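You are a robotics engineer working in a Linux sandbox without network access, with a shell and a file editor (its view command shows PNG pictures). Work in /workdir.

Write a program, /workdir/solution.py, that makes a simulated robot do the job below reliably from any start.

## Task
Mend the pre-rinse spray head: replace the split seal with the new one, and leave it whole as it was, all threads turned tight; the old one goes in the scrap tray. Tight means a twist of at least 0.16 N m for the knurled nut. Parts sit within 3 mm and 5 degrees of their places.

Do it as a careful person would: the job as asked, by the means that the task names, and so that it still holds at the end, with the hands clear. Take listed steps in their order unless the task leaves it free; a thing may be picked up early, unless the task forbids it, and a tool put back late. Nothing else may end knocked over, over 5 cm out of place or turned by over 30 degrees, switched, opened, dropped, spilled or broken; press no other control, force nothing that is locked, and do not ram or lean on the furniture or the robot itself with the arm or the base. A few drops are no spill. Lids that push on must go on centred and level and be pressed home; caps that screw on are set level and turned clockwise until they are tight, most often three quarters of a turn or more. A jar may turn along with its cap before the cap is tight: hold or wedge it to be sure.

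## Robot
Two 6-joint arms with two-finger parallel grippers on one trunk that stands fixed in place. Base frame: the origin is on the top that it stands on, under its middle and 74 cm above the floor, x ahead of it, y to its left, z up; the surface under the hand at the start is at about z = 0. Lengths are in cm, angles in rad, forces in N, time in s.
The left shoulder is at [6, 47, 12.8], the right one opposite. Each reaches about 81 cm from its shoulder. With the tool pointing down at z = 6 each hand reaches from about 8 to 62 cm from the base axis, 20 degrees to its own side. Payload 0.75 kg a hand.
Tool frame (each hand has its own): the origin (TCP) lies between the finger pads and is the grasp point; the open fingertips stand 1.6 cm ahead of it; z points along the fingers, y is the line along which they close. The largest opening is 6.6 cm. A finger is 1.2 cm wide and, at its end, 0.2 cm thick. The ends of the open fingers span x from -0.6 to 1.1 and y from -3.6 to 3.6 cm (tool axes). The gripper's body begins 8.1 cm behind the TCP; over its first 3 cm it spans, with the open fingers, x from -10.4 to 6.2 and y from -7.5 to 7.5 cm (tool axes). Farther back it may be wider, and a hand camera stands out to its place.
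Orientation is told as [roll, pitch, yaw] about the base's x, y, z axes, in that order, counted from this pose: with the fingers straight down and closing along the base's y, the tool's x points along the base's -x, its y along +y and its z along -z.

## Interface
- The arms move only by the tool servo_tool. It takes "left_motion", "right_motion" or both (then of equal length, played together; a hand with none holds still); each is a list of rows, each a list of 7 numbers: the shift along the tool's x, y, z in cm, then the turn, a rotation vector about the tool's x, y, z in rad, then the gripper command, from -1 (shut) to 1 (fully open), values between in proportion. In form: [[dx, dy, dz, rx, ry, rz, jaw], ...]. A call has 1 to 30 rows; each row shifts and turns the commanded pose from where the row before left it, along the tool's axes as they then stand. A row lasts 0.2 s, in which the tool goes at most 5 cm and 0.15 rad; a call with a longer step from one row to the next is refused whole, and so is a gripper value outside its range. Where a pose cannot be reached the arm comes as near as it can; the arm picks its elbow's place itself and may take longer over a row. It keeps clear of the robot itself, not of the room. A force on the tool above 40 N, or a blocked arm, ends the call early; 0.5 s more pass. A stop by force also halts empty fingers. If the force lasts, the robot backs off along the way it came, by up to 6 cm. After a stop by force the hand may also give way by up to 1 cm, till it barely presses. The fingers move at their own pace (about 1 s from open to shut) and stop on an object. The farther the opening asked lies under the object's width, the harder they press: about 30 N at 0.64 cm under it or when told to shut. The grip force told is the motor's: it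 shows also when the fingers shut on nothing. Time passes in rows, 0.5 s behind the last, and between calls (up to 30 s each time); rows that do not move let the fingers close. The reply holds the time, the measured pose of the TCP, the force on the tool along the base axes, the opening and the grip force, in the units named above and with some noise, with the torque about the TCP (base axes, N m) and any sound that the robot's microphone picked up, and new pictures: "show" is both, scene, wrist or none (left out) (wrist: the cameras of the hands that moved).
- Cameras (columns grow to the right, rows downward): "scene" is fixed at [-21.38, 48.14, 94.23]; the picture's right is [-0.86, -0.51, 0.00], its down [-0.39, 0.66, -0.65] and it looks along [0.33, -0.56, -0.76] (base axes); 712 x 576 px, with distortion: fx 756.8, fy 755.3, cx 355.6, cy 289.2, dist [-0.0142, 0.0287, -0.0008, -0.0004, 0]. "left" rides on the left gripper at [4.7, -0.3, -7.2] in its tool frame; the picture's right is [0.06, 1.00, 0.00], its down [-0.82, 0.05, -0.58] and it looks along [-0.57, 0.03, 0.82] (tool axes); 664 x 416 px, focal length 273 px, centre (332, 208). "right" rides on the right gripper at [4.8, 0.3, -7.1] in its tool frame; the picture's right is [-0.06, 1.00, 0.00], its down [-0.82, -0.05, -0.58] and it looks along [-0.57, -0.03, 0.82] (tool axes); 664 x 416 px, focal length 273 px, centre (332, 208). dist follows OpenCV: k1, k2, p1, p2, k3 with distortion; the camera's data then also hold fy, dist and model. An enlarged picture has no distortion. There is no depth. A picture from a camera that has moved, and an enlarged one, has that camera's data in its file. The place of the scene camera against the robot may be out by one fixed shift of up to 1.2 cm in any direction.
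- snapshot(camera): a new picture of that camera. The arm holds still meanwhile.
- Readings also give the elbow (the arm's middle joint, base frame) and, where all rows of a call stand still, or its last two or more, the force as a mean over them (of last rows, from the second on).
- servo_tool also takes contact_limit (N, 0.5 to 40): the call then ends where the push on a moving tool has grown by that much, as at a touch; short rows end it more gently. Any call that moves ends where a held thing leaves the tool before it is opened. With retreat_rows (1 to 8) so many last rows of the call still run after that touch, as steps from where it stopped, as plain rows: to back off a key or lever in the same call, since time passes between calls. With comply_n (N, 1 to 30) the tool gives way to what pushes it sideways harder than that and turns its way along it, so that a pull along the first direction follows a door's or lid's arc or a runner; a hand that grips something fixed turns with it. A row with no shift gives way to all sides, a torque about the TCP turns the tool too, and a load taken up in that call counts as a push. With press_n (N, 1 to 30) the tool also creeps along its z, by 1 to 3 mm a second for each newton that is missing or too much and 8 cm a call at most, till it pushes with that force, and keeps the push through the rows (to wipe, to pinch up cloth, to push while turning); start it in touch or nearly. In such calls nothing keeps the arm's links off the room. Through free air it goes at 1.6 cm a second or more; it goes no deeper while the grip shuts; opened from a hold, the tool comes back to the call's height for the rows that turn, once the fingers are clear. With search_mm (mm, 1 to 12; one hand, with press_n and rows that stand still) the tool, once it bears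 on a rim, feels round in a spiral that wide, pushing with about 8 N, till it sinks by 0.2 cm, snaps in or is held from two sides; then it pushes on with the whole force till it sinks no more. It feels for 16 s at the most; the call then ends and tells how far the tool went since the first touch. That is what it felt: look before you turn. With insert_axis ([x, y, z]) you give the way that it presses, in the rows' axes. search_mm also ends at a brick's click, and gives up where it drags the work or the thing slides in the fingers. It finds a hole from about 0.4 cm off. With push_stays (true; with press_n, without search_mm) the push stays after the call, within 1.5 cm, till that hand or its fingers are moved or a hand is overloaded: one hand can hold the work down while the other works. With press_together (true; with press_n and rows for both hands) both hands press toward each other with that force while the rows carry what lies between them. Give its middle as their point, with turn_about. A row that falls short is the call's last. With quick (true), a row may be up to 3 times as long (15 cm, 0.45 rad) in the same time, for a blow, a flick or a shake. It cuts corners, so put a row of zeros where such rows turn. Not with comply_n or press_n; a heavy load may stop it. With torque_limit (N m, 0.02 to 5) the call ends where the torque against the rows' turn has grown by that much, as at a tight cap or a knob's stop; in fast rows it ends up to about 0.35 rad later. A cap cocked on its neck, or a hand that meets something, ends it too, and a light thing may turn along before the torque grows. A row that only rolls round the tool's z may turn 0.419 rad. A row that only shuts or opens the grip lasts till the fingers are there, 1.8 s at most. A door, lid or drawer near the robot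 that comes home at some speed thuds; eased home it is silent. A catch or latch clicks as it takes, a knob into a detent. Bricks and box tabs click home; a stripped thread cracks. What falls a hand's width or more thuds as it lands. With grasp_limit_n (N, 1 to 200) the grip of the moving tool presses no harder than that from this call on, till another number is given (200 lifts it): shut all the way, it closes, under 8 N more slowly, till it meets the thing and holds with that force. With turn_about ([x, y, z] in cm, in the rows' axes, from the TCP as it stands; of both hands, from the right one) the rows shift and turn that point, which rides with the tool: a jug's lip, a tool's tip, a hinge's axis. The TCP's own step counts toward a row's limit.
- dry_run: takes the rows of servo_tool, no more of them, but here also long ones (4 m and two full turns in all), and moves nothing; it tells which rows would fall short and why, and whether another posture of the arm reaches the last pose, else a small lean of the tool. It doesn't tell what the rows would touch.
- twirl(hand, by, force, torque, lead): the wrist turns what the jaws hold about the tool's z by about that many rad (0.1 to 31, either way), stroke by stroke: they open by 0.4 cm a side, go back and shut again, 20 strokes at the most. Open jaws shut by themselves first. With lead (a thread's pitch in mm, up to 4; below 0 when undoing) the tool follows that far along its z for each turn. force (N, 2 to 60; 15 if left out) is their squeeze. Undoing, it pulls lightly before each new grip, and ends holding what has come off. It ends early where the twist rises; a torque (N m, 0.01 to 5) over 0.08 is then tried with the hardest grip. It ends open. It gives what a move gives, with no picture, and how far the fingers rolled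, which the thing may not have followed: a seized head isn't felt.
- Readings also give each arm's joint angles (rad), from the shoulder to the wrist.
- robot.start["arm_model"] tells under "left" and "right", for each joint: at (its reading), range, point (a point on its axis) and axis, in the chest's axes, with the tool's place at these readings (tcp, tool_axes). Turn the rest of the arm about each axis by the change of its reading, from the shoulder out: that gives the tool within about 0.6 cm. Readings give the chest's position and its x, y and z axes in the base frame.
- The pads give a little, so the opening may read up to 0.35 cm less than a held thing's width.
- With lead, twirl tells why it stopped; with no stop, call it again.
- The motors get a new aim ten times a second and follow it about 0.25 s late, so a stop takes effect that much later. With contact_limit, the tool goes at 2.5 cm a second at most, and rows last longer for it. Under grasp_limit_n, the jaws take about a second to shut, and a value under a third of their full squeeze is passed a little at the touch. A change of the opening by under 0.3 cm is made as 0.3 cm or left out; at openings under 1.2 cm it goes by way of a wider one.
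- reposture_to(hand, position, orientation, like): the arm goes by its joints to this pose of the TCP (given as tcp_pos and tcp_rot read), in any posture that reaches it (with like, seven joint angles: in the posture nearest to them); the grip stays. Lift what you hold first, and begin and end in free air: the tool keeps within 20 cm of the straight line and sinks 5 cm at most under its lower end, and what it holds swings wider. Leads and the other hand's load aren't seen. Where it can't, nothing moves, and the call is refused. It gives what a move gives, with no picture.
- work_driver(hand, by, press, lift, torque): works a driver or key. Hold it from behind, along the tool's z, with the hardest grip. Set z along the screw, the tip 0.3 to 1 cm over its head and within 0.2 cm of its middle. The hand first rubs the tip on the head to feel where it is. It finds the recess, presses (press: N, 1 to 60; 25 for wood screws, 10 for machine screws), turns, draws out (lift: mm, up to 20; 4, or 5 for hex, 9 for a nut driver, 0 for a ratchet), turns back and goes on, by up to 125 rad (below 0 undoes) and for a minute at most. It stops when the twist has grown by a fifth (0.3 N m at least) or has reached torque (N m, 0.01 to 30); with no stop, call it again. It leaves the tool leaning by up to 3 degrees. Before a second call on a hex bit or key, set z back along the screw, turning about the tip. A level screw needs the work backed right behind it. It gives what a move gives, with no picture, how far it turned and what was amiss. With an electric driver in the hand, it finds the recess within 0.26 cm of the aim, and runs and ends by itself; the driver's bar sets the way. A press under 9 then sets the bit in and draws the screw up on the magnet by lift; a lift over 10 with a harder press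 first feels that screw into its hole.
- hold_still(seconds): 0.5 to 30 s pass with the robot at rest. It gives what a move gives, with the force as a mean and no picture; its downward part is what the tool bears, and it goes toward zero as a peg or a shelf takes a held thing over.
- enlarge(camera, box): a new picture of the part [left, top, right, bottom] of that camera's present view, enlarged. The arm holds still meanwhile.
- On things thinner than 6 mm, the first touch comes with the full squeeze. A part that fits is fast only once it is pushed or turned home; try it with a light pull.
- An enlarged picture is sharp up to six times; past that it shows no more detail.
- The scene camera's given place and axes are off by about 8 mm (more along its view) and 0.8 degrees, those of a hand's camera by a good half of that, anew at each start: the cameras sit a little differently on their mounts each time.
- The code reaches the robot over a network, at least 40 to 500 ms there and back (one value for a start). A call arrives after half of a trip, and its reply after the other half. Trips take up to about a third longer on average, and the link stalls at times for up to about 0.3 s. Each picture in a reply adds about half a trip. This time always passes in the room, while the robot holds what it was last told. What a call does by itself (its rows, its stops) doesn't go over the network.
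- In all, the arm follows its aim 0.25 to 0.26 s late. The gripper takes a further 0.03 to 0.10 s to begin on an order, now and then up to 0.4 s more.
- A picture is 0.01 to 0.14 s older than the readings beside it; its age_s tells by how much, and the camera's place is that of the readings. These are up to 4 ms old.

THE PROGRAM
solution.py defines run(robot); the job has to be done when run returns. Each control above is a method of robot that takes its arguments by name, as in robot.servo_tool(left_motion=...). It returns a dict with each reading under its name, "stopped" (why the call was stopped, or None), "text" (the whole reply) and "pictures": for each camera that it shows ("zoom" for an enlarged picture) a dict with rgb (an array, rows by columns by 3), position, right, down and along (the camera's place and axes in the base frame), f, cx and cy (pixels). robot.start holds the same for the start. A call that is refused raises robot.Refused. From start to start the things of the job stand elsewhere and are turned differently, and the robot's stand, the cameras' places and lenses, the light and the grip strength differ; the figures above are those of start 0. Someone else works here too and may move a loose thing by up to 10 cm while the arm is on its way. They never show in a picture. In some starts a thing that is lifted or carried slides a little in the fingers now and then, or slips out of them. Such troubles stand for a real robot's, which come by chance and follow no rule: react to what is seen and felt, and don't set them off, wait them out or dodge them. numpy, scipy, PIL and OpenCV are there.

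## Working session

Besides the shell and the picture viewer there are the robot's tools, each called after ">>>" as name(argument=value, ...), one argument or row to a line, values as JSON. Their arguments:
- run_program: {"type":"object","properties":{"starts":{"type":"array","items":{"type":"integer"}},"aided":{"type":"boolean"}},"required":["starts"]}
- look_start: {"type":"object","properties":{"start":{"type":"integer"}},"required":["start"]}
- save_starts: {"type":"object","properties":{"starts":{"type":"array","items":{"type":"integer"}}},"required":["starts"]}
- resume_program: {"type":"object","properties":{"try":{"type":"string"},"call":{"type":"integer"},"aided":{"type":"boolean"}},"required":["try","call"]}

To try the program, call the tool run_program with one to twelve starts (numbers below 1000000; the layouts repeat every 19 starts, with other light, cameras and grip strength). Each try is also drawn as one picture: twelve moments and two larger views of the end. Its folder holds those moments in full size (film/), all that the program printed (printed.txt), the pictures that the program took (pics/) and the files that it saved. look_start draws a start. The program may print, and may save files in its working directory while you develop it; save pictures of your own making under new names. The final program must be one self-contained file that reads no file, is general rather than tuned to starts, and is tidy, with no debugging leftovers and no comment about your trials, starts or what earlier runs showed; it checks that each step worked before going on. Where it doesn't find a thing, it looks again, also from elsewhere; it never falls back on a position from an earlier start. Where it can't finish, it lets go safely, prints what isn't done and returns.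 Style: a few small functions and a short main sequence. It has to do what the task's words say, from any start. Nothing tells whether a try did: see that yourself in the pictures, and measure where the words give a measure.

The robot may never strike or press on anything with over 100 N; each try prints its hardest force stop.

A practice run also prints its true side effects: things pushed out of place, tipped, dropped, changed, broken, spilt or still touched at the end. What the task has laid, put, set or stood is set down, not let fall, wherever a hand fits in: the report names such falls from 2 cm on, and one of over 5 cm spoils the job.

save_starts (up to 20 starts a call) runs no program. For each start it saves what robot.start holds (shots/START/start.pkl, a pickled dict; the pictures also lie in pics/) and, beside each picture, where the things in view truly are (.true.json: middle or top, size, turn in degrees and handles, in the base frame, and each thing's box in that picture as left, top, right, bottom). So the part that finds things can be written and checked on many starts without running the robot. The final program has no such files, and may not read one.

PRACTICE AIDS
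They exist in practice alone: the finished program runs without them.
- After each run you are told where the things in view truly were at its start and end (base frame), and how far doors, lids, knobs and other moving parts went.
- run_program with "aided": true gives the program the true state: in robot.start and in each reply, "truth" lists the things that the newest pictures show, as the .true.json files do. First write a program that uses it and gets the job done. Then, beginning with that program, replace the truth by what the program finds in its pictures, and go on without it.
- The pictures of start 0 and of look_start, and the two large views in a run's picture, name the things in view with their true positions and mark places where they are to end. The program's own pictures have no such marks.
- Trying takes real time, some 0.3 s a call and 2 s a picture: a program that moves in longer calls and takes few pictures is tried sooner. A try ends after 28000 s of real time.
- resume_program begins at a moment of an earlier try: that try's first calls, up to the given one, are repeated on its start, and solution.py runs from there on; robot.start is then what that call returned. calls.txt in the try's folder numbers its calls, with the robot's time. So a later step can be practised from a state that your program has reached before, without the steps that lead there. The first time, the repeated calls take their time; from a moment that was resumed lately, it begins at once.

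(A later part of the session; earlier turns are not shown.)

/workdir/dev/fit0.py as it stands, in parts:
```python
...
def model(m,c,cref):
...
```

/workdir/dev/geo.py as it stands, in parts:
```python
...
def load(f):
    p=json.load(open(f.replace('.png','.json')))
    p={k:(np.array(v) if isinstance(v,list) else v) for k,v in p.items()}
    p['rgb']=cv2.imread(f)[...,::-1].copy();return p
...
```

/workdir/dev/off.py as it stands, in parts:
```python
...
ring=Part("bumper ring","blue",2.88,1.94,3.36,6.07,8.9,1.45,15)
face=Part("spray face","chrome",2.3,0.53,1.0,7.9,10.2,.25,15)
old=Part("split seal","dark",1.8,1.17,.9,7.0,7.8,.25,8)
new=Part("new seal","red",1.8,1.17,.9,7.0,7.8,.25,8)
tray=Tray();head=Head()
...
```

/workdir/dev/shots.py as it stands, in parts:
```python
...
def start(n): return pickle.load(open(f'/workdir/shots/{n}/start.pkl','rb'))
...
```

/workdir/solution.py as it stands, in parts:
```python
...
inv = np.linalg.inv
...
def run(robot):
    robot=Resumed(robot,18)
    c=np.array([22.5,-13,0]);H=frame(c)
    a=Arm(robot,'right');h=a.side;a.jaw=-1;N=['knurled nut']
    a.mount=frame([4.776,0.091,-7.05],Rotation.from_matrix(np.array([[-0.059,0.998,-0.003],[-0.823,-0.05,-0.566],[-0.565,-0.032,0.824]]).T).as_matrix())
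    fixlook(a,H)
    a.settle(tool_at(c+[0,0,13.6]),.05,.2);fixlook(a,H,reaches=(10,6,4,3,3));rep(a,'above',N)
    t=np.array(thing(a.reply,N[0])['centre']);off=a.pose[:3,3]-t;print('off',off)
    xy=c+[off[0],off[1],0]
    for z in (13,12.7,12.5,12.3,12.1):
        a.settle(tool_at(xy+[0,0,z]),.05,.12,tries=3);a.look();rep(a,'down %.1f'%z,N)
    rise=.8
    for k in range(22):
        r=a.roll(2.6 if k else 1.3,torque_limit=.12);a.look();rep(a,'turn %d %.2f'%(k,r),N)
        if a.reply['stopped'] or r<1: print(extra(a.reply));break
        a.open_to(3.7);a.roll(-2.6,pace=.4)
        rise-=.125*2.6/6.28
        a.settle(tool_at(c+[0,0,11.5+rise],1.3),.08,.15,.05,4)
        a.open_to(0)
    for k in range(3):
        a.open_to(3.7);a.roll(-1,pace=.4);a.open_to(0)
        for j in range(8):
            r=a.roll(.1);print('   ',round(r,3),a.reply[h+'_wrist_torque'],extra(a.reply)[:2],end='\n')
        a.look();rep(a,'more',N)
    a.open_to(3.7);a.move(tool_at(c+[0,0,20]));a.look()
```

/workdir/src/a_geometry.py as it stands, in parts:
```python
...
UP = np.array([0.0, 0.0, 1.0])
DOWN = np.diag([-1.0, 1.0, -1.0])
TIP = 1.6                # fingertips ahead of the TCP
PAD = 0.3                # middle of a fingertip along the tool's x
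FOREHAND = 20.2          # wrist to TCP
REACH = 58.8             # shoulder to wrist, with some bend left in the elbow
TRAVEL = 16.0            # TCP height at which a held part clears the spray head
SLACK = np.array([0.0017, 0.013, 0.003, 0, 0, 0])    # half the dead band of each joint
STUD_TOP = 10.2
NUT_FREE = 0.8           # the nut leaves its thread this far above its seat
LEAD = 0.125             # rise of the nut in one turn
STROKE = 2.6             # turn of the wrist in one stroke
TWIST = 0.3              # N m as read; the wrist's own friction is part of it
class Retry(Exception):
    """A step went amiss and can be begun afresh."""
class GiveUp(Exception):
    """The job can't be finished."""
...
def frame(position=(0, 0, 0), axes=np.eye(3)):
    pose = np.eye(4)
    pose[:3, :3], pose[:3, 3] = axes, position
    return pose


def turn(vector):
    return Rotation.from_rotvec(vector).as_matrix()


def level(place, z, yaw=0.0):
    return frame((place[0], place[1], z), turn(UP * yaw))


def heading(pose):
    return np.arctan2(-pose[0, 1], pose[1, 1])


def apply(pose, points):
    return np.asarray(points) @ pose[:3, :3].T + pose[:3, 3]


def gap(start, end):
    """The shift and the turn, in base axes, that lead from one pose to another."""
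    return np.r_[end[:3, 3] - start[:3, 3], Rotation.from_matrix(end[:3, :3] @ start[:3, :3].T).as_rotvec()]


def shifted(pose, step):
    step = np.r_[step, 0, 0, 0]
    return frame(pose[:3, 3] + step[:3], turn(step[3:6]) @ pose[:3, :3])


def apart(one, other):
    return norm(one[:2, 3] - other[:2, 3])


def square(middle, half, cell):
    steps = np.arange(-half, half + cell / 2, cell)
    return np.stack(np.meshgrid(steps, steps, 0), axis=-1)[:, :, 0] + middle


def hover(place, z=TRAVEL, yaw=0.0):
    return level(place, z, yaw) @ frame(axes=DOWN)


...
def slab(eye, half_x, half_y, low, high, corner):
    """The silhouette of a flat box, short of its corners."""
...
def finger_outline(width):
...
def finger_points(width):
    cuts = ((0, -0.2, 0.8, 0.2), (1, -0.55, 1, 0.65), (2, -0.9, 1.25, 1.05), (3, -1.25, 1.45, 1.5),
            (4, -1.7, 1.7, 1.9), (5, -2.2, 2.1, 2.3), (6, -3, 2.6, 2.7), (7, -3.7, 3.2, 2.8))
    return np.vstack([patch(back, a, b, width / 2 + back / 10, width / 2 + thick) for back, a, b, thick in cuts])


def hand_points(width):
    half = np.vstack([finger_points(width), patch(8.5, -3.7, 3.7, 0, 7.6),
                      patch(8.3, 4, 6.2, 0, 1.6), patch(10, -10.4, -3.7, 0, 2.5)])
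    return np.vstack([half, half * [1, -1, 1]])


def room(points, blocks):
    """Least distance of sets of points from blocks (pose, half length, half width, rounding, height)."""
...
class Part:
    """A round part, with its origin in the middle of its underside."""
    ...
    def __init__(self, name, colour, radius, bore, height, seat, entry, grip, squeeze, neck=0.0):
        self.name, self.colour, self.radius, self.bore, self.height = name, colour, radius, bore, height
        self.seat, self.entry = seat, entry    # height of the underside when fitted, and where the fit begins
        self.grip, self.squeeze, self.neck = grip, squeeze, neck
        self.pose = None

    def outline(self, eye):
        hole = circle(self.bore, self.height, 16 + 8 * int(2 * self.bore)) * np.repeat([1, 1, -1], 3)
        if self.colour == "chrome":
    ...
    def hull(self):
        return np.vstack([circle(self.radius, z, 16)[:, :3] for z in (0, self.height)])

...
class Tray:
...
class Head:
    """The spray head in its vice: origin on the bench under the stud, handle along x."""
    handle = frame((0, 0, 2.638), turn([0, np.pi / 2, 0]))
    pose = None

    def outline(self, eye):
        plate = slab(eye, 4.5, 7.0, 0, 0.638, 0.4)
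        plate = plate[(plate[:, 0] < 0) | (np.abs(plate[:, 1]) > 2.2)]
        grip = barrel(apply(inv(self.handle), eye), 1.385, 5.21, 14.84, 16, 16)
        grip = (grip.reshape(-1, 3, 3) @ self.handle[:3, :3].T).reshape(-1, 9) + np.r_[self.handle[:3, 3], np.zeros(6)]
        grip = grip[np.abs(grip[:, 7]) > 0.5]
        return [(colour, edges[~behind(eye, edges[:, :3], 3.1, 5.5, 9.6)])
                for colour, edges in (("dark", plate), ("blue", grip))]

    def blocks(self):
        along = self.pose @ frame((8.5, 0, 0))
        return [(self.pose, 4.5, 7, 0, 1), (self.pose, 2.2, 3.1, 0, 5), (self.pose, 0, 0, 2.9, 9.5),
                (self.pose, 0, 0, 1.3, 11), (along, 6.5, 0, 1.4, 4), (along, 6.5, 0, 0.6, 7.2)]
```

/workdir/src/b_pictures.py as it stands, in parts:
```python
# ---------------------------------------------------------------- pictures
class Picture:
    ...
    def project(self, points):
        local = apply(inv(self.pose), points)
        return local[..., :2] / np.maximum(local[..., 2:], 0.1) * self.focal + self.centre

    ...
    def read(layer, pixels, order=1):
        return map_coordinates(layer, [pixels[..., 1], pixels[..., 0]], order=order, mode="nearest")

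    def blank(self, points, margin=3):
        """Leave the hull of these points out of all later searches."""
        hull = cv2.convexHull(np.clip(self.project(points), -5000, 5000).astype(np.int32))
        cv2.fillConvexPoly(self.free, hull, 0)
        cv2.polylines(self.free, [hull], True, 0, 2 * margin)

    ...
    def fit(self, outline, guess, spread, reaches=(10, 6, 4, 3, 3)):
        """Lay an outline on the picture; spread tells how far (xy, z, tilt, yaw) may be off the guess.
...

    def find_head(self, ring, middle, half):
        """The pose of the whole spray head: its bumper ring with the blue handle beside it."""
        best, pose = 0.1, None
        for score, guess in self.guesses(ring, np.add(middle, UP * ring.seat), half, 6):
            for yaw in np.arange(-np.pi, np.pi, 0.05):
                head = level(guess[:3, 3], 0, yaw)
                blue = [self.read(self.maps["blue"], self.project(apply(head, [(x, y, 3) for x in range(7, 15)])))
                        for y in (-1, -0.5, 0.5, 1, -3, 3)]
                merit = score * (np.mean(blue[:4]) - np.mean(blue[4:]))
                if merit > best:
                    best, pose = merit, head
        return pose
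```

```bash
cd /workdir; python3 - <<'E'
from dev.shots import *
s=start(3);m=s['arm_model']['right'];print(s['chest position']);print(np.round(m['point'],1).tolist(),np.round(m['axis'],2).tolist(),m['tcp'],m['range'])
print([ (n,np.round(start(n)['chest position'],1).tolist(),np.round(start(n)['arm_model']['right']['point'][1],1).tolist()) for n in (0,5,11)])
E
python3 - <<'E'
p='/workdir/src/b_pictures.py';s=open(p).read()
a=s.index('    def find_head')
s=s[:a]+'''    def find_head(self, head, ring, middle, half):
        """The pose of the whole spray head, known by its bumper ring with the blue handle beside it, or None."""
        best, pose = 0.08, None
        for score, guess in self.guesses(ring, np.add(middle, UP * ring.seat), half, 6):
            for yaw in np.arange(-np.pi, np.pi, 0.05):
                trial = level(guess[:3, 3], 0, yaw)
                blue = np.clip([self.read(self.maps["blue"], self.project(apply(trial, [(x, y, 3) for x in range(7, 15)])))
                                for y in (-1, -0.5, 0.5, 1, -3, 3)], 0, 1)
                merit = score * (blue[:4].mean() - blue[4:].mean())
                if merit > best:
                    best, pose = merit, trial
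        return None if pose is None else level(pose[:3, 3], 0, heading(self.fit(head.outline, pose, (1, 0.1, 0.005, 0.06))[0]))


'''
open(p,'w').write(s)
p='/workdir/src/a_geometry.py';s=open(p).read()
s=s.replace('''    handle = frame((0, 0, 2.638), turn([0, np.pi / 2, 0]))
    pose = None
''','''    name, colour, height = "spray head", "dark", 0.638
    handle = frame((0, 0, 2.638), turn([0, np.pi / 2, 0]))
    pose = None

    @property
    def yaws(self):
        return (heading(self.pose),)
''').replace("slab(eye, 4.5, 7.0, 0, 0.638, 0.4)","slab(eye, 4.5, 7.0, 0, self.height, 0.4)")
s=s.replace('''        self.pose = None

    def outline(self, eye):
        hole''','''        self.opening = min(2 * radius + 1.3, 6.6)
        self.pose = None

    def grasp(self, yaw, lean=0.0):
        """The tool's pose that has the fingertips on both sides of the part."""
        tips = level(self.pose[:3, 3], self.pose[2, 3] + self.grip + 0.5 * abs(np.sin(lean)), yaw)
        return tips @ frame(axes=DOWN @ turn([0, lean, 0])) @ frame((-PAD, 0, -TIP))

    def outline(self, eye):
        hole''')
open(p,'w').write(s)
E
cat > src/c_arm.py <<'E'
# ---------------------------------------------------------------- arms
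class Arm:
    """One arm. Its true pose is the reading plus an error that is measured in its camera's pictures."""

    def __init__(self, robot, side):
        self.robot, self.side = robot, side
        self.model = robot.start["arm_model"][side]
        self.shoulder = np.add(robot.start["chest position"], self.model["point"][1])
        self.rest = hover(self.shoulder + (22, 0, 0), 28)
        self.error, self.doubt, self.slack = np.zeros(6), 0.06, np.zeros(6)
        self.jaw, self.load, self.held = 1.0, None, None
        self.note(robot.start)
        self.aim = self.read
        self.mount = inv(self.read) @ Picture(robot.start["pictures"][side]).pose

    @property
    def pose(self):
        return shifted(self.read, self.error)

    def note(self, reply):
        self.reply, self.width = reply, reply[self.side + "_grip_width"]
        axes = Rotation.from_euler("xyz", reply[self.side + "_tcp_rot"]).as_matrix() @ DOWN
        self.read = frame(reply[self.side + "_tcp_pos"], axes)

    def stretch(self, pose):
        return norm(apply(pose, (0, 0, -FOREHAND)) - self.shoulder)

    def reaches(self, pose):
        x, y, _ = apply(pose, (0, 0, -FOREHAND)) - self.shoulder
        return self.stretch(pose) < REACH and np.hypot(x, y) > 16 and abs(np.arctan2(y, x) - heading(pose)) < 2.85

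    def jacobian(self):
        link, joints = np.eye(4), []
        for axis, point, rest, angle in zip(self.model["axis"], self.model["point"], self.model["at"],
                                            self.reply[self.side + "_joint angles"]):
            if any(axis):
                joints.append((link[:3, :3] @ axis, apply(link, point)))
                link = link @ frame(point, turn(np.multiply(axis, angle - rest))) @ frame(np.negative(point))
        tcp = apply(link, self.model["tcp"])
        return np.array([np.r_[np.cross(axis, tcp - point), axis] for axis, point in joints]).T

    def servo(self, rows, **options):
        """Play rows, and keep track of what the fingers hold."""
        self.note(self.robot.servo_tool(**{self.side + "_motion": np.array(rows, float).tolist()}, **options))
        if self.reply["stopped"]:
            self.aim = self.read
        if self.load:
            self.load.pose = self.pose @ self.held
            if self.width < 2 * self.load.radius - 0.7 or "left the tool" in (self.reply["stopped"] or ""):
                self.load = None
                raise Retry("it slipped out of the fingers")
        if self.reply["stopped"] and "torque_limit" not in options:
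            raise Retry(self.reply["stopped"])

    def send(self, step=(0, 0, 0, 0, 0, 0), pace=3.0, **options):
        """Shift and turn the commanded pose by a step given in base axes."""
        step, before, rows = np.array(step, float), self.read, []
        count = int(np.ceil(max(norm(step[:3]) / pace, norm(step[3:]) / 0.12, 1e-6)))
        for row in range(count):
            axes = self.aim[:3, :3].T
            rows.append([*(axes @ step[:3] / count), *(axes @ step[3:] / count), self.jaw])
            self.aim = shifted(self.aim, step / count)
            if len(rows) == 30 or row == count - 1:
                self.servo(rows, **options)
                rows = []
        asked, moved = np.linalg.solve(self.jacobian(), np.c_[step, gap(before, self.read)]).T
        self.slack = np.clip(self.slack + asked - moved, -SLACK, SLACK)
        self.slack = np.where((np.abs(moved) > 0.003) & (asked * moved > 0), np.sign(moved) * SLACK, self.slack)

    def move(self, target, wrist=True, **options):
        """One move toward a true pose, with the dead band of each joint taken up."""
        jacobian, wanted = self.jacobian(), gap(self.pose, target)
        joints = np.linalg.solve(jacobian, wanted)
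        if not wrist:
            joints = np.r_[np.linalg.solve(jacobian[:3, :3], wanted[:3]), 0, 0, 0]
        effect = np.abs(joints) * norm(jacobian[:3], axis=0)
        take_up = (np.sign(joints) * SLACK - self.slack) * np.clip(effect / [0.03, 0.1, 0.03, 1, 1, 1] - 1, 0, 1)
        self.send((wanted if wrist else jacobian @ joints) + jacobian @ take_up, **options)

    def settle(self, target, within=0.06, height=0.2, lean=0.02, tries=10):
        """Trim the pose till it is on the target; the sticky wrist joints are left out of the last trims."""
        for _ in range(tries):
            miss = np.abs(gap(self.pose, target))
            if norm(miss[:2]) < within and miss[2] < height and miss[3:].max() < lean:
                return
            self.move(target, wrist=miss[3:].max() > lean or miss[:3].max() > 0.8)

    def rise(self, height=TRAVEL):
        if self.pose[2, 3] < height - 0.7:
            self.move(shifted(self.pose, UP * (height - self.pose[2, 3])), pace=2)

    def travel(self, target):
        """Go up, across and down to a pose."""
        miss = gap(self.pose, target)
        if norm(miss[:2]) > 1.5 or norm(miss[3:]) > 0.2:
            self.rise()
            self.move(shifted(target, UP * max(TRAVEL - target[2, 3], 0)))
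        self.settle(target, 0.4, 0.5, 0.04, 3)

    def park(self):
        self.open_to(6.6)
        self.rise(20)
        self.travel(self.rest)

    def lower(self, target, beyond=0.0, step=0.25):
        """Step down to the target, or that far beyond it, unless something bears the hand first; tells if it did."""
        lag, moving = 0.0, False
        while (left := self.pose[2, 3] - target[2, 3] + beyond) > 0.08:
            asked = min(step, max(left, 0.15))
            before = self.pose[2, 3]
            self.move(shifted(target, UP * (before - asked - target[2, 3])), wrist=False)
            moved = before - self.pose[2, 3]
            moving |= moved > 0.1
            lag = 0.0 if moved > 0.5 * asked else lag + asked - moved
            if lag > (0.6 if moving else 1.5) or self.reply[self.side + "_force"][2] > 20:
                self.send([0, 0, max(lag, 0.6), 0, 0, 0])
                return True
        return False

    def roll(self, angle, pace=0.3, **options):
        """Turn the tool about its own axis, clockwise from above if positive; tells how far it got."""
        count, before = int(np.ceil(abs(angle) / pace)), self.read
        self.aim = self.aim @ frame(axes=turn(UP * angle))
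        self.servo([[0, 0, 0, 0, 0, angle / count, self.jaw]] * count, **options)
        return gap(before, self.read)[3:] @ before[:3, 2]

    def twist(self):
        return -self.read[:3, 2] @ self.reply[self.side + "_wrist_torque"]

    def open_to(self, width, **options):
        self.load = None
        jaw = float(np.clip(width / 3.3 - 1, -1, 1))
        if jaw != self.jaw:
            self.jaw = jaw
            self.servo([[0, 0, 0, 0, 0, 0, jaw]] * 2, **options)

    def shut_on(self, part):
        self.open_to(0, grasp_limit_n=part.squeeze)
        if abs(self.width - 2 * part.radius + 0.1) > 0.4:
            self.open_to(part.opening)
            raise Retry("the fingers didn't close on it")

    def look(self, fingers=False):
        """A picture of the hand's camera at its true pose, by default without the fingers."""
        self.send(show="wrist")
        picture = Picture(self.reply["pictures"][self.side])
        picture.pose = self.pose @ self.mount
        for side in () if fingers else (-1, 1):
            finger = finger_points(self.width) * (1, side, 1)
            picture.blank(apply(self.pose, finger[finger[:, 2] > -5]))
        return picture

    def calibrate(self):
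        """Find how the camera sits on the hand from the fingers in its picture."""
        picture = self.look(fingers=True)
        picture.pose = self.mount
        tool, match = picture.fit(lambda eye: finger_outline(self.width), np.eye(4), (0.5, 0.5, 0.004, 0.008), WIDE)
        if match > 0.7:
            self.mount = inv(tool) @ self.mount
        return match > 0.7

    def correct(self, change):
        """Take it that the tool truly stands at change @ pose."""
        self.error = gap(self.read, change @ self.pose)

    def measure_load(self, picture):
        """See how the part sits in the fingers, and leave it out of the picture."""
        seen, match = picture.fit(self.load.outline, self.pose @ self.held, (0.3, 0.3, 0.06, 0.01), WIDE[2:])
        if match > 0.6:
            self.held = inv(self.pose) @ seen
        picture.blank(apply(self.pose @ self.held, self.load.hull()), 4)


E
cat > src/d_bench.py <<'E'
# ---------------------------------------------------------------- the work
class Bench:
    def __init__(self, robot):
        self.robot, self.head, self.tray = robot, Head(), Tray()
        self.arms = [Arm(robot, side) for side in ("left", "right")]
        self.parts = self.nut, self.ring, self.face, self.old, self.new = (
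            #    name, colour, radius, bore, height, seat, entry, grip height, squeeze
            Part("knurled nut", "brass", 1.25, 0.45, 2.1, 8.9, STUD_TOP, 1.0, 200, neck=0.8),
            Part("bumper ring", "blue", 2.88, 1.94, 3.36, 6.07, 8.9, 1.45, 18),
            Part("spray face", "chrome", 2.3, 0.53, 1.0, 7.9, STUD_TOP, 0.25, 18),
            Part("split seal", "dark", 1.8, 1.17, 0.9, 7.0, 7.8, 0.25, 10),
            Part("new seal", "red", 1.8, 1.17, 0.9, 7.0, 7.8, 0.25, 10))
        self.fixed = [(np.eye(4), 0, 0, 4.6, 6), (np.eye(4), 0, 0, 3.5, 99)]
        self.fixed += [(level(arm.shoulder, 0), 0, 0, 11, 99) for arm in self.arms]
        self.overview = None

    # ------------------------------------------------------------ finding things
    def survey(self):
        """Find the spray head, the tray and the new seal."""
        for arm in self.arms:
            arm.park()
            if not any(arm.calibrate() or arm.move(shifted(arm.pose, (-3, 0, -2))) for _ in range(3)):
                print(f"The {arm.side} camera's place is taken as given.")
        self.overview = self.scene()
        self.head.pose = self.search(self.head, lambda view: view.find_head(self.head, self.ring, MIDDLE, 26))
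        arm = self.use(self.nearest(self.head.pose))
        self.over_head(arm, 20)
        shift = frame(np.r_[-arm.error[:2], 0])
        arm.correct(shift)
        self.head.pose, self.overview.pose = shift @ self.head.pose, shift @ self.overview.pose
        for part in (self.nut, self.ring, self.face, self.old):
            part.pose = self.head.pose @ frame(UP * part.seat)
        for thing in (self.tray, self.new):
            thing.pose = self.search(thing, lambda view: view.find(thing, MIDDLE, 34))

    def scene(self):
        return Picture(self.robot.snapshot(camera="scene")["pictures"]["scene"])

    def search(self, thing, finder):
        """Look for a thing: in the overview if it is new to us, and then through the hands' cameras."""
        last = level(MIDDLE, 0) if thing.pose is None else thing.pose
        lookouts = [hover((x, y), 22, yaw) for x in (16, 27) for y in (-24, -8, 8, 24) for yaw in (-1.2, 0, 1.2)]
        lookouts.sort(key=lambda pose: apart(pose @ frame((-5, 0, 0)), last))
        for lookout in [None] * (thing.pose is None) + lookouts:
            if lookout is None:
                pose = finder(self.overview)
            else:
                arm = self.use(self.nearest(lookout))
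                arm.travel(lookout)
                pose = finder(arm.look())
            if pose is not None and self.nearest(pose).stretch(hover(pose[:3, 3])) < REACH + 5:
                return level(pose[:3, 3], 0, heading(pose))
        raise GiveUp(f"the {thing.name} is nowhere to be seen")

    def register(self, arm):
        """Measure the hand's true pose against the vice; gives the picture."""
        picture, head = arm.look(), self.head
        if arm.load:
            arm.measure_load(picture)
        seen, match = picture.fit(head.outline, head.pose, (0.5, 0.5, max(arm.doubt, 0.02), 0.04))
        if match < 0.75:
            guesses = [head.pose] + [pose for _, pose in picture.guesses(head, head.pose[:3, 3], 7, 2)]
            fits = [picture.fit(head.outline, guess, (2, 2, max(arm.doubt, 0.02), 0.06), WIDE) for guess in guesses]
            seen, match = max([(seen, match)] + fits, key=lambda each: each[1])
        if match < 0.5:
            raise Retry("the vice isn't plain to see")
        arm.correct(head.pose @ inv(seen))
        arm.doubt, picture.pose = 0.01, arm.pose @ arm.mount
        return picture

    def over_head(self, arm, height=TRAVEL):
        arm.travel(self.head.pose @ hover((PAD, 0), height))
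        return self.register(arm)

    def sight(self, arm, thing, half):
        """Measure a thing on the bench. It lies level, so its seeming tilt and height are the hand's error."""
        picture = arm.look()
        if arm.load:
            arm.measure_load(picture)
        seen = picture.find(thing, np.r_[thing.pose[:2, 3], 0], half, arm.doubt)
        if seen is None:
            return False
        tcp = arm.pose[:3, 3]
        change = frame(tcp, turn(np.cross(seen[:3, 2], UP))) @ frame(-tcp)
        seen = change @ seen
        arm.correct(frame(-UP * seen[2, 3]) @ change)
        arm.doubt = max(arm.doubt / 2, 0.01)
        thing.pose = level(seen[:3, 3], 0, heading(seen))
        return True

    def see_fitted(self, picture, part):
        """Measure a part on the stud; tells if it is there."""
        heights = (0, NUT_FREE / 2, NUT_FREE) if part is self.nut else (0,)
        seen, match = max((picture.fit(part.outline, self.head.pose @ frame(UP * (part.seat + rise)), (0.1, 0.3, 0.03, 0.01))
                           for rise in heights), key=lambda each: each[1])
        if match > 0.6:
            part.pose = seen
        return match > 0.6

    def find(self, arm, part):
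        """Go and look at a part where it was last; if it isn't there, search."""
        arm.open_to(part.opening)
        if apart(part.pose, self.head.pose) < 4:
            self.over_head(arm)
            if self.see_fitted(self.over_head(arm, 14), part):
                return
        part.pose = level(part.pose[:3, 3], 0)
        arm.travel(self.approach(part.grasp(*self.best_grasp(arm, part)), TRAVEL))
        if not self.sight(arm, part, 12):
            part.pose = self.search(part, lambda view: view.find(part, part.pose[:3, 3], 22))
            raise Retry("it wasn't where it was last seen")

    # ------------------------------------------------------------ planning
    def nearest(self, pose):
        return min(self.arms, key=lambda arm: norm(pose[:3, 3] - arm.shoulder))

    def use(self, arm):
        """Clear the bench for one arm."""
        for other in self.arms:
            if other is not arm and apart(other.pose, other.rest) > 3:
                other.park()
        return arm

    def best_arm(self, part, goal):
        """The arm that reaches the part, and if can be its goal too, with the least stretch."""
        def cost(arm):
            here, there = (arm.stretch(hover(thing.pose[:3, 3])) for thing in (part, goal or part))
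            return max(here - REACH, 0), max(here, there)
        return min(self.arms, key=cost)

    def blocks(self, without):
        things = [self.head, self.tray] + [part for part in self.parts if part is not without and not self.fitted(part)]
        return self.fixed + [block for thing in things for block in thing.blocks()]

    def fitted(self, part):
        return apart(part.pose, self.head.pose) < 1.5 and part.pose[2, 3] > 5

    def where(self, part):
        """The head or the tray if the part is in its place there, None if it lies on the bench, else the part."""
        x, y, _ = np.abs(apply(inv(self.tray.pose), part.pose[:3, 3]))
        if not self.fitted(part):
            return self.tray if x < 6 and y < 4.5 else None
        miss = gap(self.head.pose @ frame(UP * part.seat), part.pose)
        seated = norm(miss[:2]) < 0.27 and miss[2] < 0.3 + NUT_FREE * (part is self.nut) and norm(miss[3:5]) < 0.08
        return self.head if seated else part

    @staticmethod
    def approach(grasp, height):
        """The pose at this height on the way to a grasp along the tool's axis."""
        return grasp @ frame((0, 0, (height - grasp[2, 3]) / grasp[2, 2]))

    def best_grasp(self, arm, part):
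        """The yaw and lean that keep the hand clearest of the other things."""
        hand = np.vstack([hand_points(part.opening) - UP * back for back in (0, 4)])
        choices = [(yaw, lean) for yaw in np.linspace(-1.56, 1.56, 13) for lean in (0, -0.18, 0.18, -0.36, 0.36)]
        poses = [part.grasp(*choice) for choice in choices]
        clear = room(np.array([apply(pose, hand) for pose in poses]), self.blocks(part))
        reached = [arm.reaches(pose) and arm.reaches(self.approach(pose, TRAVEL)) for pose in poses]
        merit = np.minimum(clear, 1.5) - np.abs(choices) @ (0.15, 1.2) + 20 * np.array(reached)
        return choices[merit.argmax()]

    def free_place(self, part, arms):
        """A bare place near the head that these arms reach, with room for the hand."""
        places = square(self.head.pose[:3, 3], 27, 1.5).reshape(-1, 3)
        places = np.array([p for p in places if all(arm.reaches(hover(p, TRAVEL + 1)) for arm in arms)])
        shape = np.vstack([apply(hover((PAD, 0), part.grip + TIP), hand_points(6.6)), part.hull()])
        clear = room(places[:, None] + shape, self.blocks(part))
        bare = self.overview.bare(places[:, None] + square((2, 0, 0), 6, 2).reshape(-1, 3), MIDDLE).mean(axis=1)
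        ahead = np.maximum(places[:, 0] - self.head.pose[0, 3], 0)
        merit = np.minimum(clear, 3) + 2 * bare - 0.05 * (norm(places - self.head.pose[:3, 3], axis=1) + ahead)
        return places[merit.argmax()]

    # ------------------------------------------------------------ moving parts
    def bring(self, part, goal=None):
        """Put a part on the head, in the tray or, with no goal, on the bench, and see that it is there."""
        for _ in range(12):
            try:
                arm = next((arm for arm in self.arms if arm.load), None)
                if arm is None:
                    arm = self.use(self.best_arm(part, goal))
                    self.find(arm, part)
                    if self.where(part) is goal:
                        return
                    if self.best_arm(part, goal) is not arm:
                        continue
                    self.pick(arm, part)
                if goal is None or not arm.reaches(hover(goal.pose[:3, 3])):
                    self.lay_down(arm, part, self.arms if goal else [arm])
                elif goal is self.tray:
                    self.put_in_tray(arm, part)
                else:
                    self.fit_on(arm, part)
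            except Retry as trouble:
                print(f"The {part.name}: {trouble}.")
        raise GiveUp(f"the {part.name} wouldn't go to its place")

    def pick(self, arm, part):
        fitted = self.fitted(part)
        yaw, lean = (heading(self.head.pose), 0) if fitted else self.best_grasp(arm, part)
        if fitted and self.where(part) is self.head and part is not self.nut:
            part.pose = level(part.pose[:3, 3], part.seat)
        clear = part.height - part.grip + 0.5
        for above, within in ((clear + 4, 0.3), (clear, 0.12)):
            grasp = part.grasp(yaw, lean)
            target = self.approach(grasp, grasp[2, 3] + above) if above > clear else shifted(grasp, UP * above)
            if above > clear and not fitted:
                arm.travel(self.approach(grasp, TRAVEL))
            arm.settle(target, within, 0.3)
            if fitted:
                self.register(arm)
            elif not self.sight(arm, part, 2):
                raise Retry("it is no longer under the hand")
        grasp = part.grasp(yaw, lean)
        arm.settle(shifted(grasp, UP * clear), height=0.3)
        if arm.lower(grasp, step=0.35):
            arm.move(shifted(arm.pose, UP * 0.2), wrist=False)
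        arm.shut_on(part)
        arm.load, arm.held = part, inv(arm.pose) @ level(part.pose[:3, 3], part.pose[2, 3], yaw)
        arm.held[1, 3] = 0
        grasp = arm.pose
        if fitted:
            for height in np.arange(0.8, STUD_TOP + 1.3 - part.pose[2, 3], 0.8):
                arm.move(shifted(grasp, UP * height), wrist=False, pace=0.6)
        else:
            arm.move(shifted(grasp, UP * 1.5), pace=1)
            arm.move(self.approach(shifted(grasp, UP * 1.5), TRAVEL), pace=2)

    def set_down(self, arm, part, place):
        """Lower the part to a level place till it rests there, and let go."""
        target = place @ inv(arm.held)
        arm.travel(shifted(target, UP * 3))
        arm.settle(shifted(target, UP * 1.2), 0.3, 0.3, 0.03)
        arm.lower(target, beyond=1.5)
        self.release(arm, part)

    def release(self, arm, part):
        arm.open_to(part.opening)
        arm.move(shifted(arm.pose, UP * (part.height - part.grip + 1)), wrist=False, pace=1)

    def lay_down(self, arm, part, arms):
        place = self.free_place(part, arms)
        arm.travel(hover(place + (PAD, 0, 0)))
        picture = arm.look()
        arm.measure_load(picture)
        points = square(place, part.radius + 1, 0.5)
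        if (picture.bare(points, place) | (picture.read(picture.free, picture.project(points), 0) == 0)).mean() < 0.93:
            self.fixed.append((level(place, 0), 0, 0, 2, 1))
            raise Retry("its place on the bench isn't free")
        self.set_down(arm, part, level(place, 0))

    def put_in_tray(self, arm, part):
        for _ in range(3):
            last = self.tray.pose
            arm.travel(hover(last[:3, 3]))
            if not self.sight(arm, self.tray, 14):
                self.lay_down(arm, part, self.arms)
                self.tray.pose = self.search(self.tray, lambda view: view.find(self.tray, last[:3, 3], 22))
                raise Retry("the tray wasn't where it was last seen")
            if apart(last, self.tray.pose) < 1:
                break
        self.set_down(arm, part, level(self.tray.pose[:3, 3], self.tray.floor))

    def fit_on(self, arm, part):
        """Line the part up with the stud, lower it to its seat and let go."""
        def at(height):
            return self.head.pose @ frame(UP * height) @ inv(arm.held)

        seat = part.seat + NUT_FREE * (part is self.nut)
        self.over_head(arm)
        for height in sorted({STUD_TOP + 0.8, part.entry + 0.8}, reverse=True):
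            arm.settle(at(height), 0.15, 0.3)
            self.register(arm)
        arm.settle(at(part.entry + 0.6), 0.05, 0.3)
        arm.lower(at(seat), beyond=0.6)
        if arm.pose[2, 3] - at(seat)[2, 3] > 0.35:
            arm.move(at(STUD_TOP + 1), wrist=False, pace=0.6)
            raise Retry("it caught above its seat")
        self.release(arm, part)

    # ------------------------------------------------------------ the nut
    def take_nut(self, arm, yaw):
        """Grip the nut on the stud with the hand turned to this yaw; tells how far it stands above its seat."""
        nut = self.nut
        arm.open_to(nut.opening)
        arm.roll(heading(inv(self.head.pose) @ arm.pose) - yaw + 1e-6, pace=0.4)
        if not self.see_fitted(self.register(arm), nut):
            raise Retry("the nut isn't to be seen on the stud")
        target = self.head.pose @ hover((0, 0), nut.pose[2, 3] + nut.grip + TIP + 0.1, yaw) @ frame((-0.1, 0, 0))
        arm.settle(target, 0.08, 0.2, 0.04, 6)
        arm.shut_on(nut)
        return nut.pose[2, 3] - nut.seat

    def at_nut(self):
        arm = self.use(self.nearest(self.head.pose))
        arm.open_to(self.nut.opening)
        self.over_head(arm)
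        self.over_head(arm, 14)
        return arm

    def unscrew(self):
        arm, spare = self.at_nut(), 2
        for _ in range(30):
            spare -= self.take_nut(arm, -STROKE / 2) > NUT_FREE - 0.12
            arm.roll(-STROKE)
            if spare < 0:
                arm.open_to(self.nut.opening)
                arm.roll(STROKE / 2)
                return
        raise GiveUp("the nut doesn't come off")

    def tighten(self):
        arm = self.at_nut()
        for _ in range(30):
            rise = self.take_nut(arm, STROKE / 2)
            if arm.roll(STROKE, torque_limit=0.12) < STROKE - 0.2 and rise < 0.25:
                break
        else:
            raise GiveUp("the nut doesn't run down its thread")
        for _ in range(3):
            self.take_nut(arm, STROKE / 4)
            for _ in range(20):
                arm.roll(0.06)
                if arm.twist() > TWIST:
                    return
        raise GiveUp("the nut doesn't come tight")


def run(robot):
    bench = Bench(robot)
    try:
        bench.survey()
        bench.unscrew()
        for part in (bench.nut, bench.ring, bench.face):
            bench.bring(part)
        bench.bring(bench.old, bench.tray)
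        for part in (bench.new, bench.face, bench.ring, bench.nut):
            bench.bring(part, bench.head)
        bench.tighten()
        print("The spray head is mended.")
    except (GiveUp, Retry) as trouble:
        print(f"Not done: {trouble}.")
    for arm in bench.arms:
        arm.park()
E
python3 - <<'E'
p='/workdir/src/a_geometry.py';s=open(p).read()
s=s.replace('STUD_TOP = 10.2\n','''MIDDLE = np.array([22.0, 0.0, 0.0])                  # of the bench within reach
WIDE = (30, 24, 16, 10, 6, 4, 3, 3)                  # pixels searched in the rounds of a fit from a rough guess
STUD_TOP = 10.2
''')
open(p,'w').write(s)
E
cat > src/z_debug.py <<'E'


# ======== debug harness (not part of the final program)
np.set_printoptions(precision=2,suppress=True,linewidth=200)
def _deg(v): return np.r_[v[:3],np.degrees(v[3:])].round(2)
_S={'n':0}
def _truth(arm,part):
    for t in arm.reply.get('truth') or []:
        if t['name']==part.name: return t
def _wrap(cls,name,after):
    f=getattr(cls,name)
    def g(self,*a,**k):
        r=f(self,*a,**k);after(self,r,*a,**k);return r
    setattr(cls,name,g)
def _pre(cls,name,before):
    f=getattr(cls,name)
    def g(self,*a,**k):
        before(self,*a,**k);return f(self,*a,**k)
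    setattr(cls,name,g)
def _tr(arm,part):
    t=_truth(arm,part)
    return '' if not t else f" true {t.get('centre')} tilt {t.get('tilt')}"
_fit=Picture.fit
def _fit2(self,*a,**k):
    r=_fit(self,*a,**k);_S['m']=r[1];return r
Picture.fit=_fit2
def _servo(self,rows,**o):
    _S['n']+=1;_S['t']=self.reply['clock']
    if 'show' in o:_S['p']=_S['n']
_pre(Arm,'servo',_servo)
def _T(): return f"[{_S['n']} {_S['t']:.0f}s]"
_wrap(Arm,'calibrate',lambda s,r:print(' calib',s.side,round(_S['m'],2),s.mount[:3,3]))
_wrap(Bench,'register',lambda s,r,a:_S.get('quiet') or print('   reg',round(_S['m'],2),'err',_deg(a.error),'z',a.pose[2,3].round(1)))
_wrap(Bench,'sight',lambda s,r,a,t,h:print('   sight',t.name,r,round(_S['m'],2),t.pose[:2,3],'err',_deg(a.error),'z',a.pose[2,3].round(1),_tr(a,t)))
_wrap(Bench,'see_fitted',lambda s,r,p,t:_S.get('quiet') or print('   fitted',t.name,r,round(_S['m'],2),_deg(gap(s.head.pose@frame(UP*t.seat),t.pose))))
def _ml(a,r,p):
    print('   held',a.load.name,round(_S['m'],2),a.held[:3,3],np.degrees(a.held[:2,2]),'w',a.width,'bel',apply(a.pose@a.held,UP*a.load.height/2),_tr(a,a.load))
_wrap(Arm,'measure_load',_ml)
_wrap(Arm,'lower',lambda a,r,t,**k:print('   lower',r,_deg(gap(t,a.pose))[:3],'F',a.reply[a.side+'_force']))
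_wrap(Arm,'shut_on',lambda a,r,p:_S.get('quiet') or print('   shut',a.width,a.reply[a.side+'_grasp_force']))
_wrap(Bench,'survey',lambda s,r:print('survey',_T(),s.head.pose[:2,3],np.degrees(heading(s.head.pose)).round(1),'tray',s.tray.pose[:2,3],'seal',s.new.pose[:2,3]))
_wrap(Bench,'best_grasp',lambda s,r,a,p:r!=(0,0) and print('   grasp',np.round(r,2)))
_wrap(Bench,'free_place',lambda s,r,p,a:print('   place',r))
for _n in('pick','lay_down','put_in_tray','fit_on','find'):
    _pre(Bench,_n,lambda s,a,p,*x,_n=_n:print(' ',_n,a.side,p.name,_T()))
_pre(Bench,'take_nut',lambda s,*a:_S.update(quiet=1))
def _tn(s,r,a,y):
    _S['quiet']=0;t=_truth(a,s.nut);print(f'({r:.2f}',f'{a.twist():.2f})',end=' ')
_wrap(Bench,'take_nut',_tn)
_wrap(Arm,'twist',lambda a,r:_S.update(tw=r))
_wrap(Bench,'tighten',lambda s,r:print('\n tight',round(_S['tw'],2),_T()))
E
cat > dev/mk <<'E'
#!/bin/bash
cd /workdir; cat src/a_geometry.py src/b_pictures.py src/c_arm.py src/d_bench.py > solution.py
[ "$1" = final ] || cat src/z_debug.py >> solution.py
[ -n "$1" ] && [ "$1" != final ] && cat "$1" >> solution.py
python3 -c "import ast;ast.parse(open('/workdir/solution.py').read())"; wc -l solution.py
E
chmod +x dev/mk; dev/mk; python3 -c "import solution"; python3 --version
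```

```text
[-0.01, -0.02, 12.8]
[[6.0, -47.0, -4.8], [6.0, -47.0, 0.0], [6.0, -47.0, 0.0], [14.7, -36.2, 27.3], [26.9, -20.8, 31.2], [33.0, -13.1, 33.1], [32.9, -13.2, 22.6]] [[0.0, 0.0, 1.0], [-0.78, 0.62, 0.0], [0.0, 0.0, 0.0], [-0.78, 0.62, 0.0], [0.61, 0.77, 0.2], [-0.78, 0.62, 0.0], [-0.01, -0.01, -1.0]] [32.83, -13.35, 13.14] [[-3.05433, 3.05433], [-1.81514, 1.22173], [0.0, 0.0], [0.03491, 3.10669], [-3.05433, 3.05433], [-1.8326, 2.19911], [-3.05433, 3.05433]]
[(0, [-0.0, -0.0, 12.8], [6.0, -47.0, 0.0]), (5, [-0.0, 0.0, 12.8], [6.0, -47.0, 0.0]), (11, [-0.0, -0.0, 12.8], [6.0, -47.0, 0.0])]
932 solution.py
Python 3.13.15
```

>>> run_program(
  starts=[18,7],
  aided=true,
)

```text
start 18: the program ran to its end; ended at 330 s after 215 calls; force stops 0; side effects: none; picture: runs/017_start18/film.png
truly, at the start (base frame, cm): new seal middle [16.0, -20.8, 0.5], turned 78.0 degrees; spray face middle [22.5, -13.0, 8.4], turned -90.0 degrees; bumper ring middle [22.5, -13.0, 7.7], turned -90.0 degrees; knurled nut middle [22.5, -13.0, 9.9], turned -90.0 degrees; spray scrap top [20.6, 10.9, 0.4], turned -56.0 degrees; leaflet middle [62.2, -6.6, 13.3], turned -89.0 degrees
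truly, at the end (base frame, cm): new seal middle [16.0, -20.8, 0.5], turned 78.0 degrees; spray face middle [22.5, -13.0, 8.4], turned -90.0 degrees; bumper ring middle [22.5, -13.0, 7.7], turned -90.0 degrees; knurled nut middle [22.5, -13.0, 10.7], turned 85.0 degrees; spray scrap top [20.6, 10.9, 0.4], turned -56.0 degrees; tap spares box middle [61.5, -59.0, 5.0], turned -95.0 degrees
 calib left 1.0 [ 4.59 -0.49 -7.42]
 calib right 1.0 [ 4.87  0.16 -7.08]
   reg 1.0 err [ 0.15  0.27  0.17 -0.81 -1.26  0.75] z 20.2
survey [7 10s] [ 22.35 -12.77] -0.3 tray [20.48 10.99] seal [ 15.89 -20.92]
   reg 1.0 err [ 0.02  0.1   0.13 -0.85 -1.06  1.04] z 16.1
   reg 1.0 err [ 0.02  0.08  0.16 -0.87 -0.98  1.2 ] z 14.0
(-0.03 0.04) (-0.03 0.02) (0.04 -0.00) (0.08 -0.02) (0.12 -0.03) (0.17 0.00) (0.20 0.06) (0.27 0.01) (0.32 -0.02) (0.38 0.04) (0.45 -0.03) (0.50 0.03) (0.56 -0.01) (0.60 0.03) (0.59 0.03) (0.62 0.02) (0.62 -0.02) (0.60 0.04) (0.66 0.03) (0.66 0.03) (0.66 -0.06) (0.64 0.03) (0.62 0.04) (0.63 0.01) (0.63 -0.06) (0.64 -0.06) (0.66 -0.01) (0.64 0.03) (0.63 -0.02) (0.62 0.05) Not done: the nut doesn't come off.

start 7: the program ran to its end; ended at 764 s after 593 calls; force stops 3, the hardest at 40 N; side effects: none; picture: runs/017_start7/film.png
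truly, at the start (base frame, cm): new seal middle [10.6, -21.4, 0.5], turned -161.0 degrees; spray face middle [22.5, 2.0, 8.4], turned -90.0 degrees; bumper ring middle [22.5, 2.0, 7.7], turned -90.0 degrees; knurled nut middle [22.5, 2.0, 9.9], turned -90.0 degrees; spray scrap top [14.6, 22.5, 0.4], turned -87.0 degrees; leaflet middle [57.9, -2.9, 13.3], turned -96.0 degrees; scrap tray middle [14.6, 22.5, 1.3], turned -87.0 degrees
truly, at the end (base frame, cm): new seal middle [10.6, -21.4, 0.5], turned -161.0 degrees; spray face middle [31.5, 13.8, 0.5], turned -90.0 degrees; bumper ring middle [1.7, 15.6, 1.7], turned -89.0 degrees; knurled nut middle [25.4, 16.7, 1.1], turned -31.0 degrees; split seal middle [21.9, 1.8, 7.9], turned -141.0 degrees; spray scrap top [14.6, 22.5, 0.4], turned -87.0 degrees; scrap tray middle [14.6, 22.5, 1.3], turned -87.0 degrees; tap spares box middle [61.5, -44.0, 5.0], turned -95.0 degrees
1.66 -1.86 -7.    0.    0.    1.13]
   grasp [-0.26  0.  ]
   sight split seal True 0.33 [23.22  1.98] err [ 0.09 -0.01 -0.74  1.26  0.1   0.84] z 15.0  true [22.2, 1.8, 7.9] tilt 14
  pick left split seal [428 520s]
The split seal: stopped in row 1 (left hand): the force on the tool passed its limit at 40 N (the readings are from after the stop); the commanded pose is now the measured one.
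  find left split seal [436 528s]
   reg 1.0 err [0.04 0.01 0.12 1.2  0.19 0.87] z 16.9
   reg 1.0 err [ 0.1  -0.01  0.14  1.16  0.27  0.88] z 14.5
   fitted split seal False 0.45 [ 0.82  0.36 -7.    0.    0.    1.13]
   sight split seal True 0.2 [23.61  1.43] err [ 0.1  -0.01 -0.77  1.29  0.24  0.88] z 14.8  true [22.2, 1.8, 7.9] tilt 14
  pick left split seal [443 534s]
   grasp [0.26 0.  ]
The split seal: stopped in row 1 (left hand): the force on the tool passed its limit at 40 N (the readings are from after the stop); the commanded pose is now the measured one.
  find left split seal [450 541s]
   reg 1.0 err [ 0.08 -0.01  0.11  1.18  0.32  0.91] z 17.2
   reg 1.0 err [ 0.09 -0.02  0.13  1.15  0.36  0.84] z 13.8
   fitted split seal False 0.31 [ 1.2  -0.2  -7.    0.    0.    1.13]
   grasp [0.26 0.  ]
   sight split seal False 0.22 [23.61  1.43] err [ 0.09 -0.02  0.13  1.15  0.36  0.84] z 16.1  true [21.9, 1.8, 7.9] tilt 16
The split seal: it wasn't where it was last seen.
  find left split seal [479 588s]
   grasp [0.52 0.18]
   sight split seal False 0.53 [25.09  8.13] err [ 0.09 -0.02  0.13  1.15  0.36  0.84] z 16.0  true [21.9, 1.8, 7.9] tilt 16
The split seal: it wasn't where it was last seen.
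  find left split seal [531 675s]
   reg 1.0 err [0.08 0.   0.14 1.21 0.27 0.89] z 16.2
   reg 1.0 err [ 0.07 -0.01  0.13  1.23  0.24  0.86] z 13.9
   fitted split seal False 0.39 [ 0.12  0.68 -7.    0.    0.    1.13]
   grasp [-1.04  0.  ]
   sight split seal False 0.19 [22.53  2.31] err [ 0.07 -0.01  0.13  1.23  0.24  0.86] z 15.7  true [21.9, 1.8, 7.9] tilt 16
The split seal: it wasn't where it was last seen.
  find left split seal [563 722s]
   reg 1.0 err [0.07 0.01 0.15 1.08 0.23 0.91] z 16.1
   reg 1.0 err [ 0.1  -0.01  0.14  1.21  0.36  0.83] z 13.8
   fitted split seal False 0.34 [ 0.13  0.81 -7.    0.    0.    1.13]
   grasp [-1.04  0.  ]
   sight split seal False 0.16 [22.53  2.44] err [ 0.1  -0.01  0.14  1.21  0.36  0.83] z 15.4  true [21.9, 1.8, 7.9] tilt 16
The split seal: it wasn't where it was last seen.
Not done: the split seal wouldn't go to its place.
```

```bash
cd /workdir; dev/pr 7 175 | head -125 | grep -v "   reg 1.0" 
```

```text
/workdir/runs/017_start7
 calib left 1.0 [ 4.64 -0.55 -6.1 ]
 calib right 1.0 [ 4.01  0.42 -6.76]
   reg 0.53 err [1.59 1.87 0.15 1.2  0.01 0.94] z 20.4
survey [7 12s] [22.41  1.63] -1.1 tray [14.98 22.31] seal [ 10.45 -21.42]
(0.03 -0.00) (-0.00 0.00) (0.09 -0.02) (0.07 0.00) (0.11 -0.01) (0.19 0.01) (0.24 -0.00) (0.29 0.03) (0.34 -0.00) (0.43 -0.02) (0.49 0.00) (0.50 0.01) (0.55 -0.04) (0.65 -0.03
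   fitted knurled nut True 0.75 [-0.02 -0.01  0.67 -0.23 -1.28  0.  ]
  pick left knurled nut [175 227s]
   lower False [-0.02  0.02 -0.18] F [-3.1, 6.6, 0.2]
   shut 2.39 31.9
  lay_down left knurled nut [192 242s]
   place [25.41 16.63  0.  ]
   held knurled nut 0.95 [ 0.13 -0.01  2.56] [3.7  1.16] w 2.39 bel [25.36 16.77 14.61]  true [25.4, 17.1, 14.8] tilt 2
   lower True [ 0.04 -0.19 -0.18] F [-2.4, 0.2, 7.0]
  find left knurled nut [209 258s]
   sight knurled nut True 1.0 [25.55 16.44] err [ 0.09 -0.03  1.14  1.31  0.6   0.84] z 16.9  true [25.4, 16.7, 1.1] tilt 0
  find left bumper ring [211 261s]
   fitted bumper ring True 0.97 [-0.06 -0.   -0.03 -0.15 -0.45 -0.  ]
  pick left bumper ring [216 267s]
   lower False [ 0.   -0.08  0.05] F [-0.9, 4.8, 0.8]
   shut 5.76 15.7
  lay_down left bumper ring [237 285s]
   place [ 1.41 15.13  0.  ]
   held bumper ring 1.0 [ 0.24 -0.08  3.15] [1.4  2.32] w 5.76 bel [ 1.51 15.3  14.66]  true [2.0, 15.7, 14.8] tilt 3
   lower True [-0.02 -0.    0.04] F [1.4, 2.2, 0.5]
  find left bumper ring [252 300s]
   sight bumper ring True 0.16 [ 1.1  15.24] err [ 0.12 -0.02  0.25  1.08  0.81  0.78] z 15.9  true [1.7, 15.6, 1.7] tilt 0
  find left spray face [254 303s]
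   fitted spray face True 0.64 [-0.15 -0.01  0.18  0.19  0.08  0.  ]
  pick left spray face [260 309s]
   lower False [-0.02  0.07  0.04] F [-1.8, 4.1, 3.3]
   shut 4.62 18.7
  lay_down left spray face [274 322s]
   place [31.41 13.63  0.  ]
   held spray face 0.83 [ 0.05 -0.    1.78] [1.17 1.06] w 4.62 bel [31.41 13.81 14.78]  true [31.4, 14.2, 14.8] tilt 1
   lower True [ 0.1  -0.07  0.02] F [3.3, -6.4, 4.9]
  find left spray face [289 338s]
   sight spray face True 0.78 [31.6  13.43] err [ 0.09 -0.04  0.36  1.23  0.3   0.78] z 16.1  true [31.5, 13.8, 0.5] tilt 0
  find left split seal [291 340s]
   fitted split seal True 0.84 [-0.01  0.05 -0.17 -1.29  3.42 -0.  ]
  pick left split seal [296 346s]
   lower False [ 0.01  0.08 -0.16] F [-0.5, 0.3, 6.0]
   shut 3.55 8.7
The split seal: it slipped out of the fingers.
  find left split seal [308 359s]
   fitted split seal True 0.8 [-0.03 -0.   -0.17 -0.11  4.06  0.  ]
  pick left split seal [314 365s]
   lower False [ 0.04 -0.    0.03] F [0.6, -1.2, 4.5]
   shut 3.53 8.5
The split seal: it slipped out of the fingers.
  find left split seal [327 378s]
   fitted split seal False 0.48 [ 0.07 -0.02  3.95 -3.93 -1.58 -0.05]
   grasp [ 0.   -0.18]
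   sight split seal False 0.27 [22.47  1.61] err [ 0.08 -0.04  0.13  1.28  0.31  0.88] z 16.4  true [22.2, 1.8, 7.9] tilt 14
The split seal: it wasn't where it was last seen.
  find right split seal [369 443s]
   grasp [-0.52  0.  ]
   sight split seal False 0.34 [  7.97 -19.95] err [0. 0. 0. 0. 0. 0.] z 16.4 
The split seal: it wasn't where it was last seen.
  find left split seal [387 473s]
   fitted split seal False 0.48 [-0.64 -1.32 -7.    0.    0.    1.13]
   grasp [0.78 0.  ]
   sight split seal True 0.23 [23.53  3.97] err [ 0.07 -0.01  0.01  1.08  0.29  0.84] z 16.1  true [22.2, 1.8, 7.9] tilt 14
  pick left split seal [396 485s]
   grasp [1.3 0. ]
The split seal: stopped in row 1 (left hand): the force on the tool passed its limit at 40 N (the readings are from after the stop); the commanded pose is now the measured one
  find left split seal [406 494s]
   fitted split seal False 0.48 [ 1.13  2.35 -7.    0.    0.    1.13]
   grasp [1.3 0. ]
   sight split seal False 0.27 [23.53  3.97] err [ 0.08 -0.01  0.14  1.19  0.24  0.8 ] z 16.1  true [22.2, 1.8, 7.9] tilt 14
The split seal: it wasn't where it was last seen.
  find left split seal [419 512s]
   fitted split seal False 0.5 [ 1.66 -1.86 -7.    0.    0.    1.13]
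   grasp [-0.26  0.  ]
   sight split seal True 0.33 [23.22  1.98] err [ 0.09 -0.01 -0.74  1.26  0.1   0.84] z 15.0  true [22.2, 1.8, 7.9] tilt 14
  pick left split seal [428 520s]
The split seal: stopped in row 1 (left hand): the force on the tool passed its limit at 40 N (the readings are from after the stop); the commanded pose is now the measured one
  find left split seal [436 528s]
   fitted split seal False 0.45 [ 0.82  0.36 -7.    0.    0.    1.13]
   sight split seal True 0.2 [23.61  1.43] err [ 0.1  -0.01 -0.77  1.29  0.24  0.88] z 14.8  true [22.2, 1.8, 7.9] tilt 14
  pick left split seal [443 534s]
   grasp [0.26 0.  ]
The split seal: stopped in row 1 (left hand): the force on the tool passed its limit at 40 N (the readings are from after the stop); the commanded pose is now the measured one
  find left split seal [450 541s]
   fitted split seal False 0.31 [ 1.2  -0.2  -7.    0.    0.    1.13]
   grasp [0.26 0.  ]
   sight split seal False 0.22 [23.61  1.43] err [ 0.09 -0.02  0.13  1.15  0.36  0.84] z 16.1  true [21.9, 1.8, 7.9] tilt 16
The split seal: it wasn't where it was last seen.
  find left split seal [479 588s]
   grasp [0.52 0.18]
   sight split seal False 0.53 [25.09  8.13] err [ 0.09 -0.02  0.13  1.15  0.36  0.84] z 16.0  true [21.9, 1.8, 7.9] tilt 16
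```

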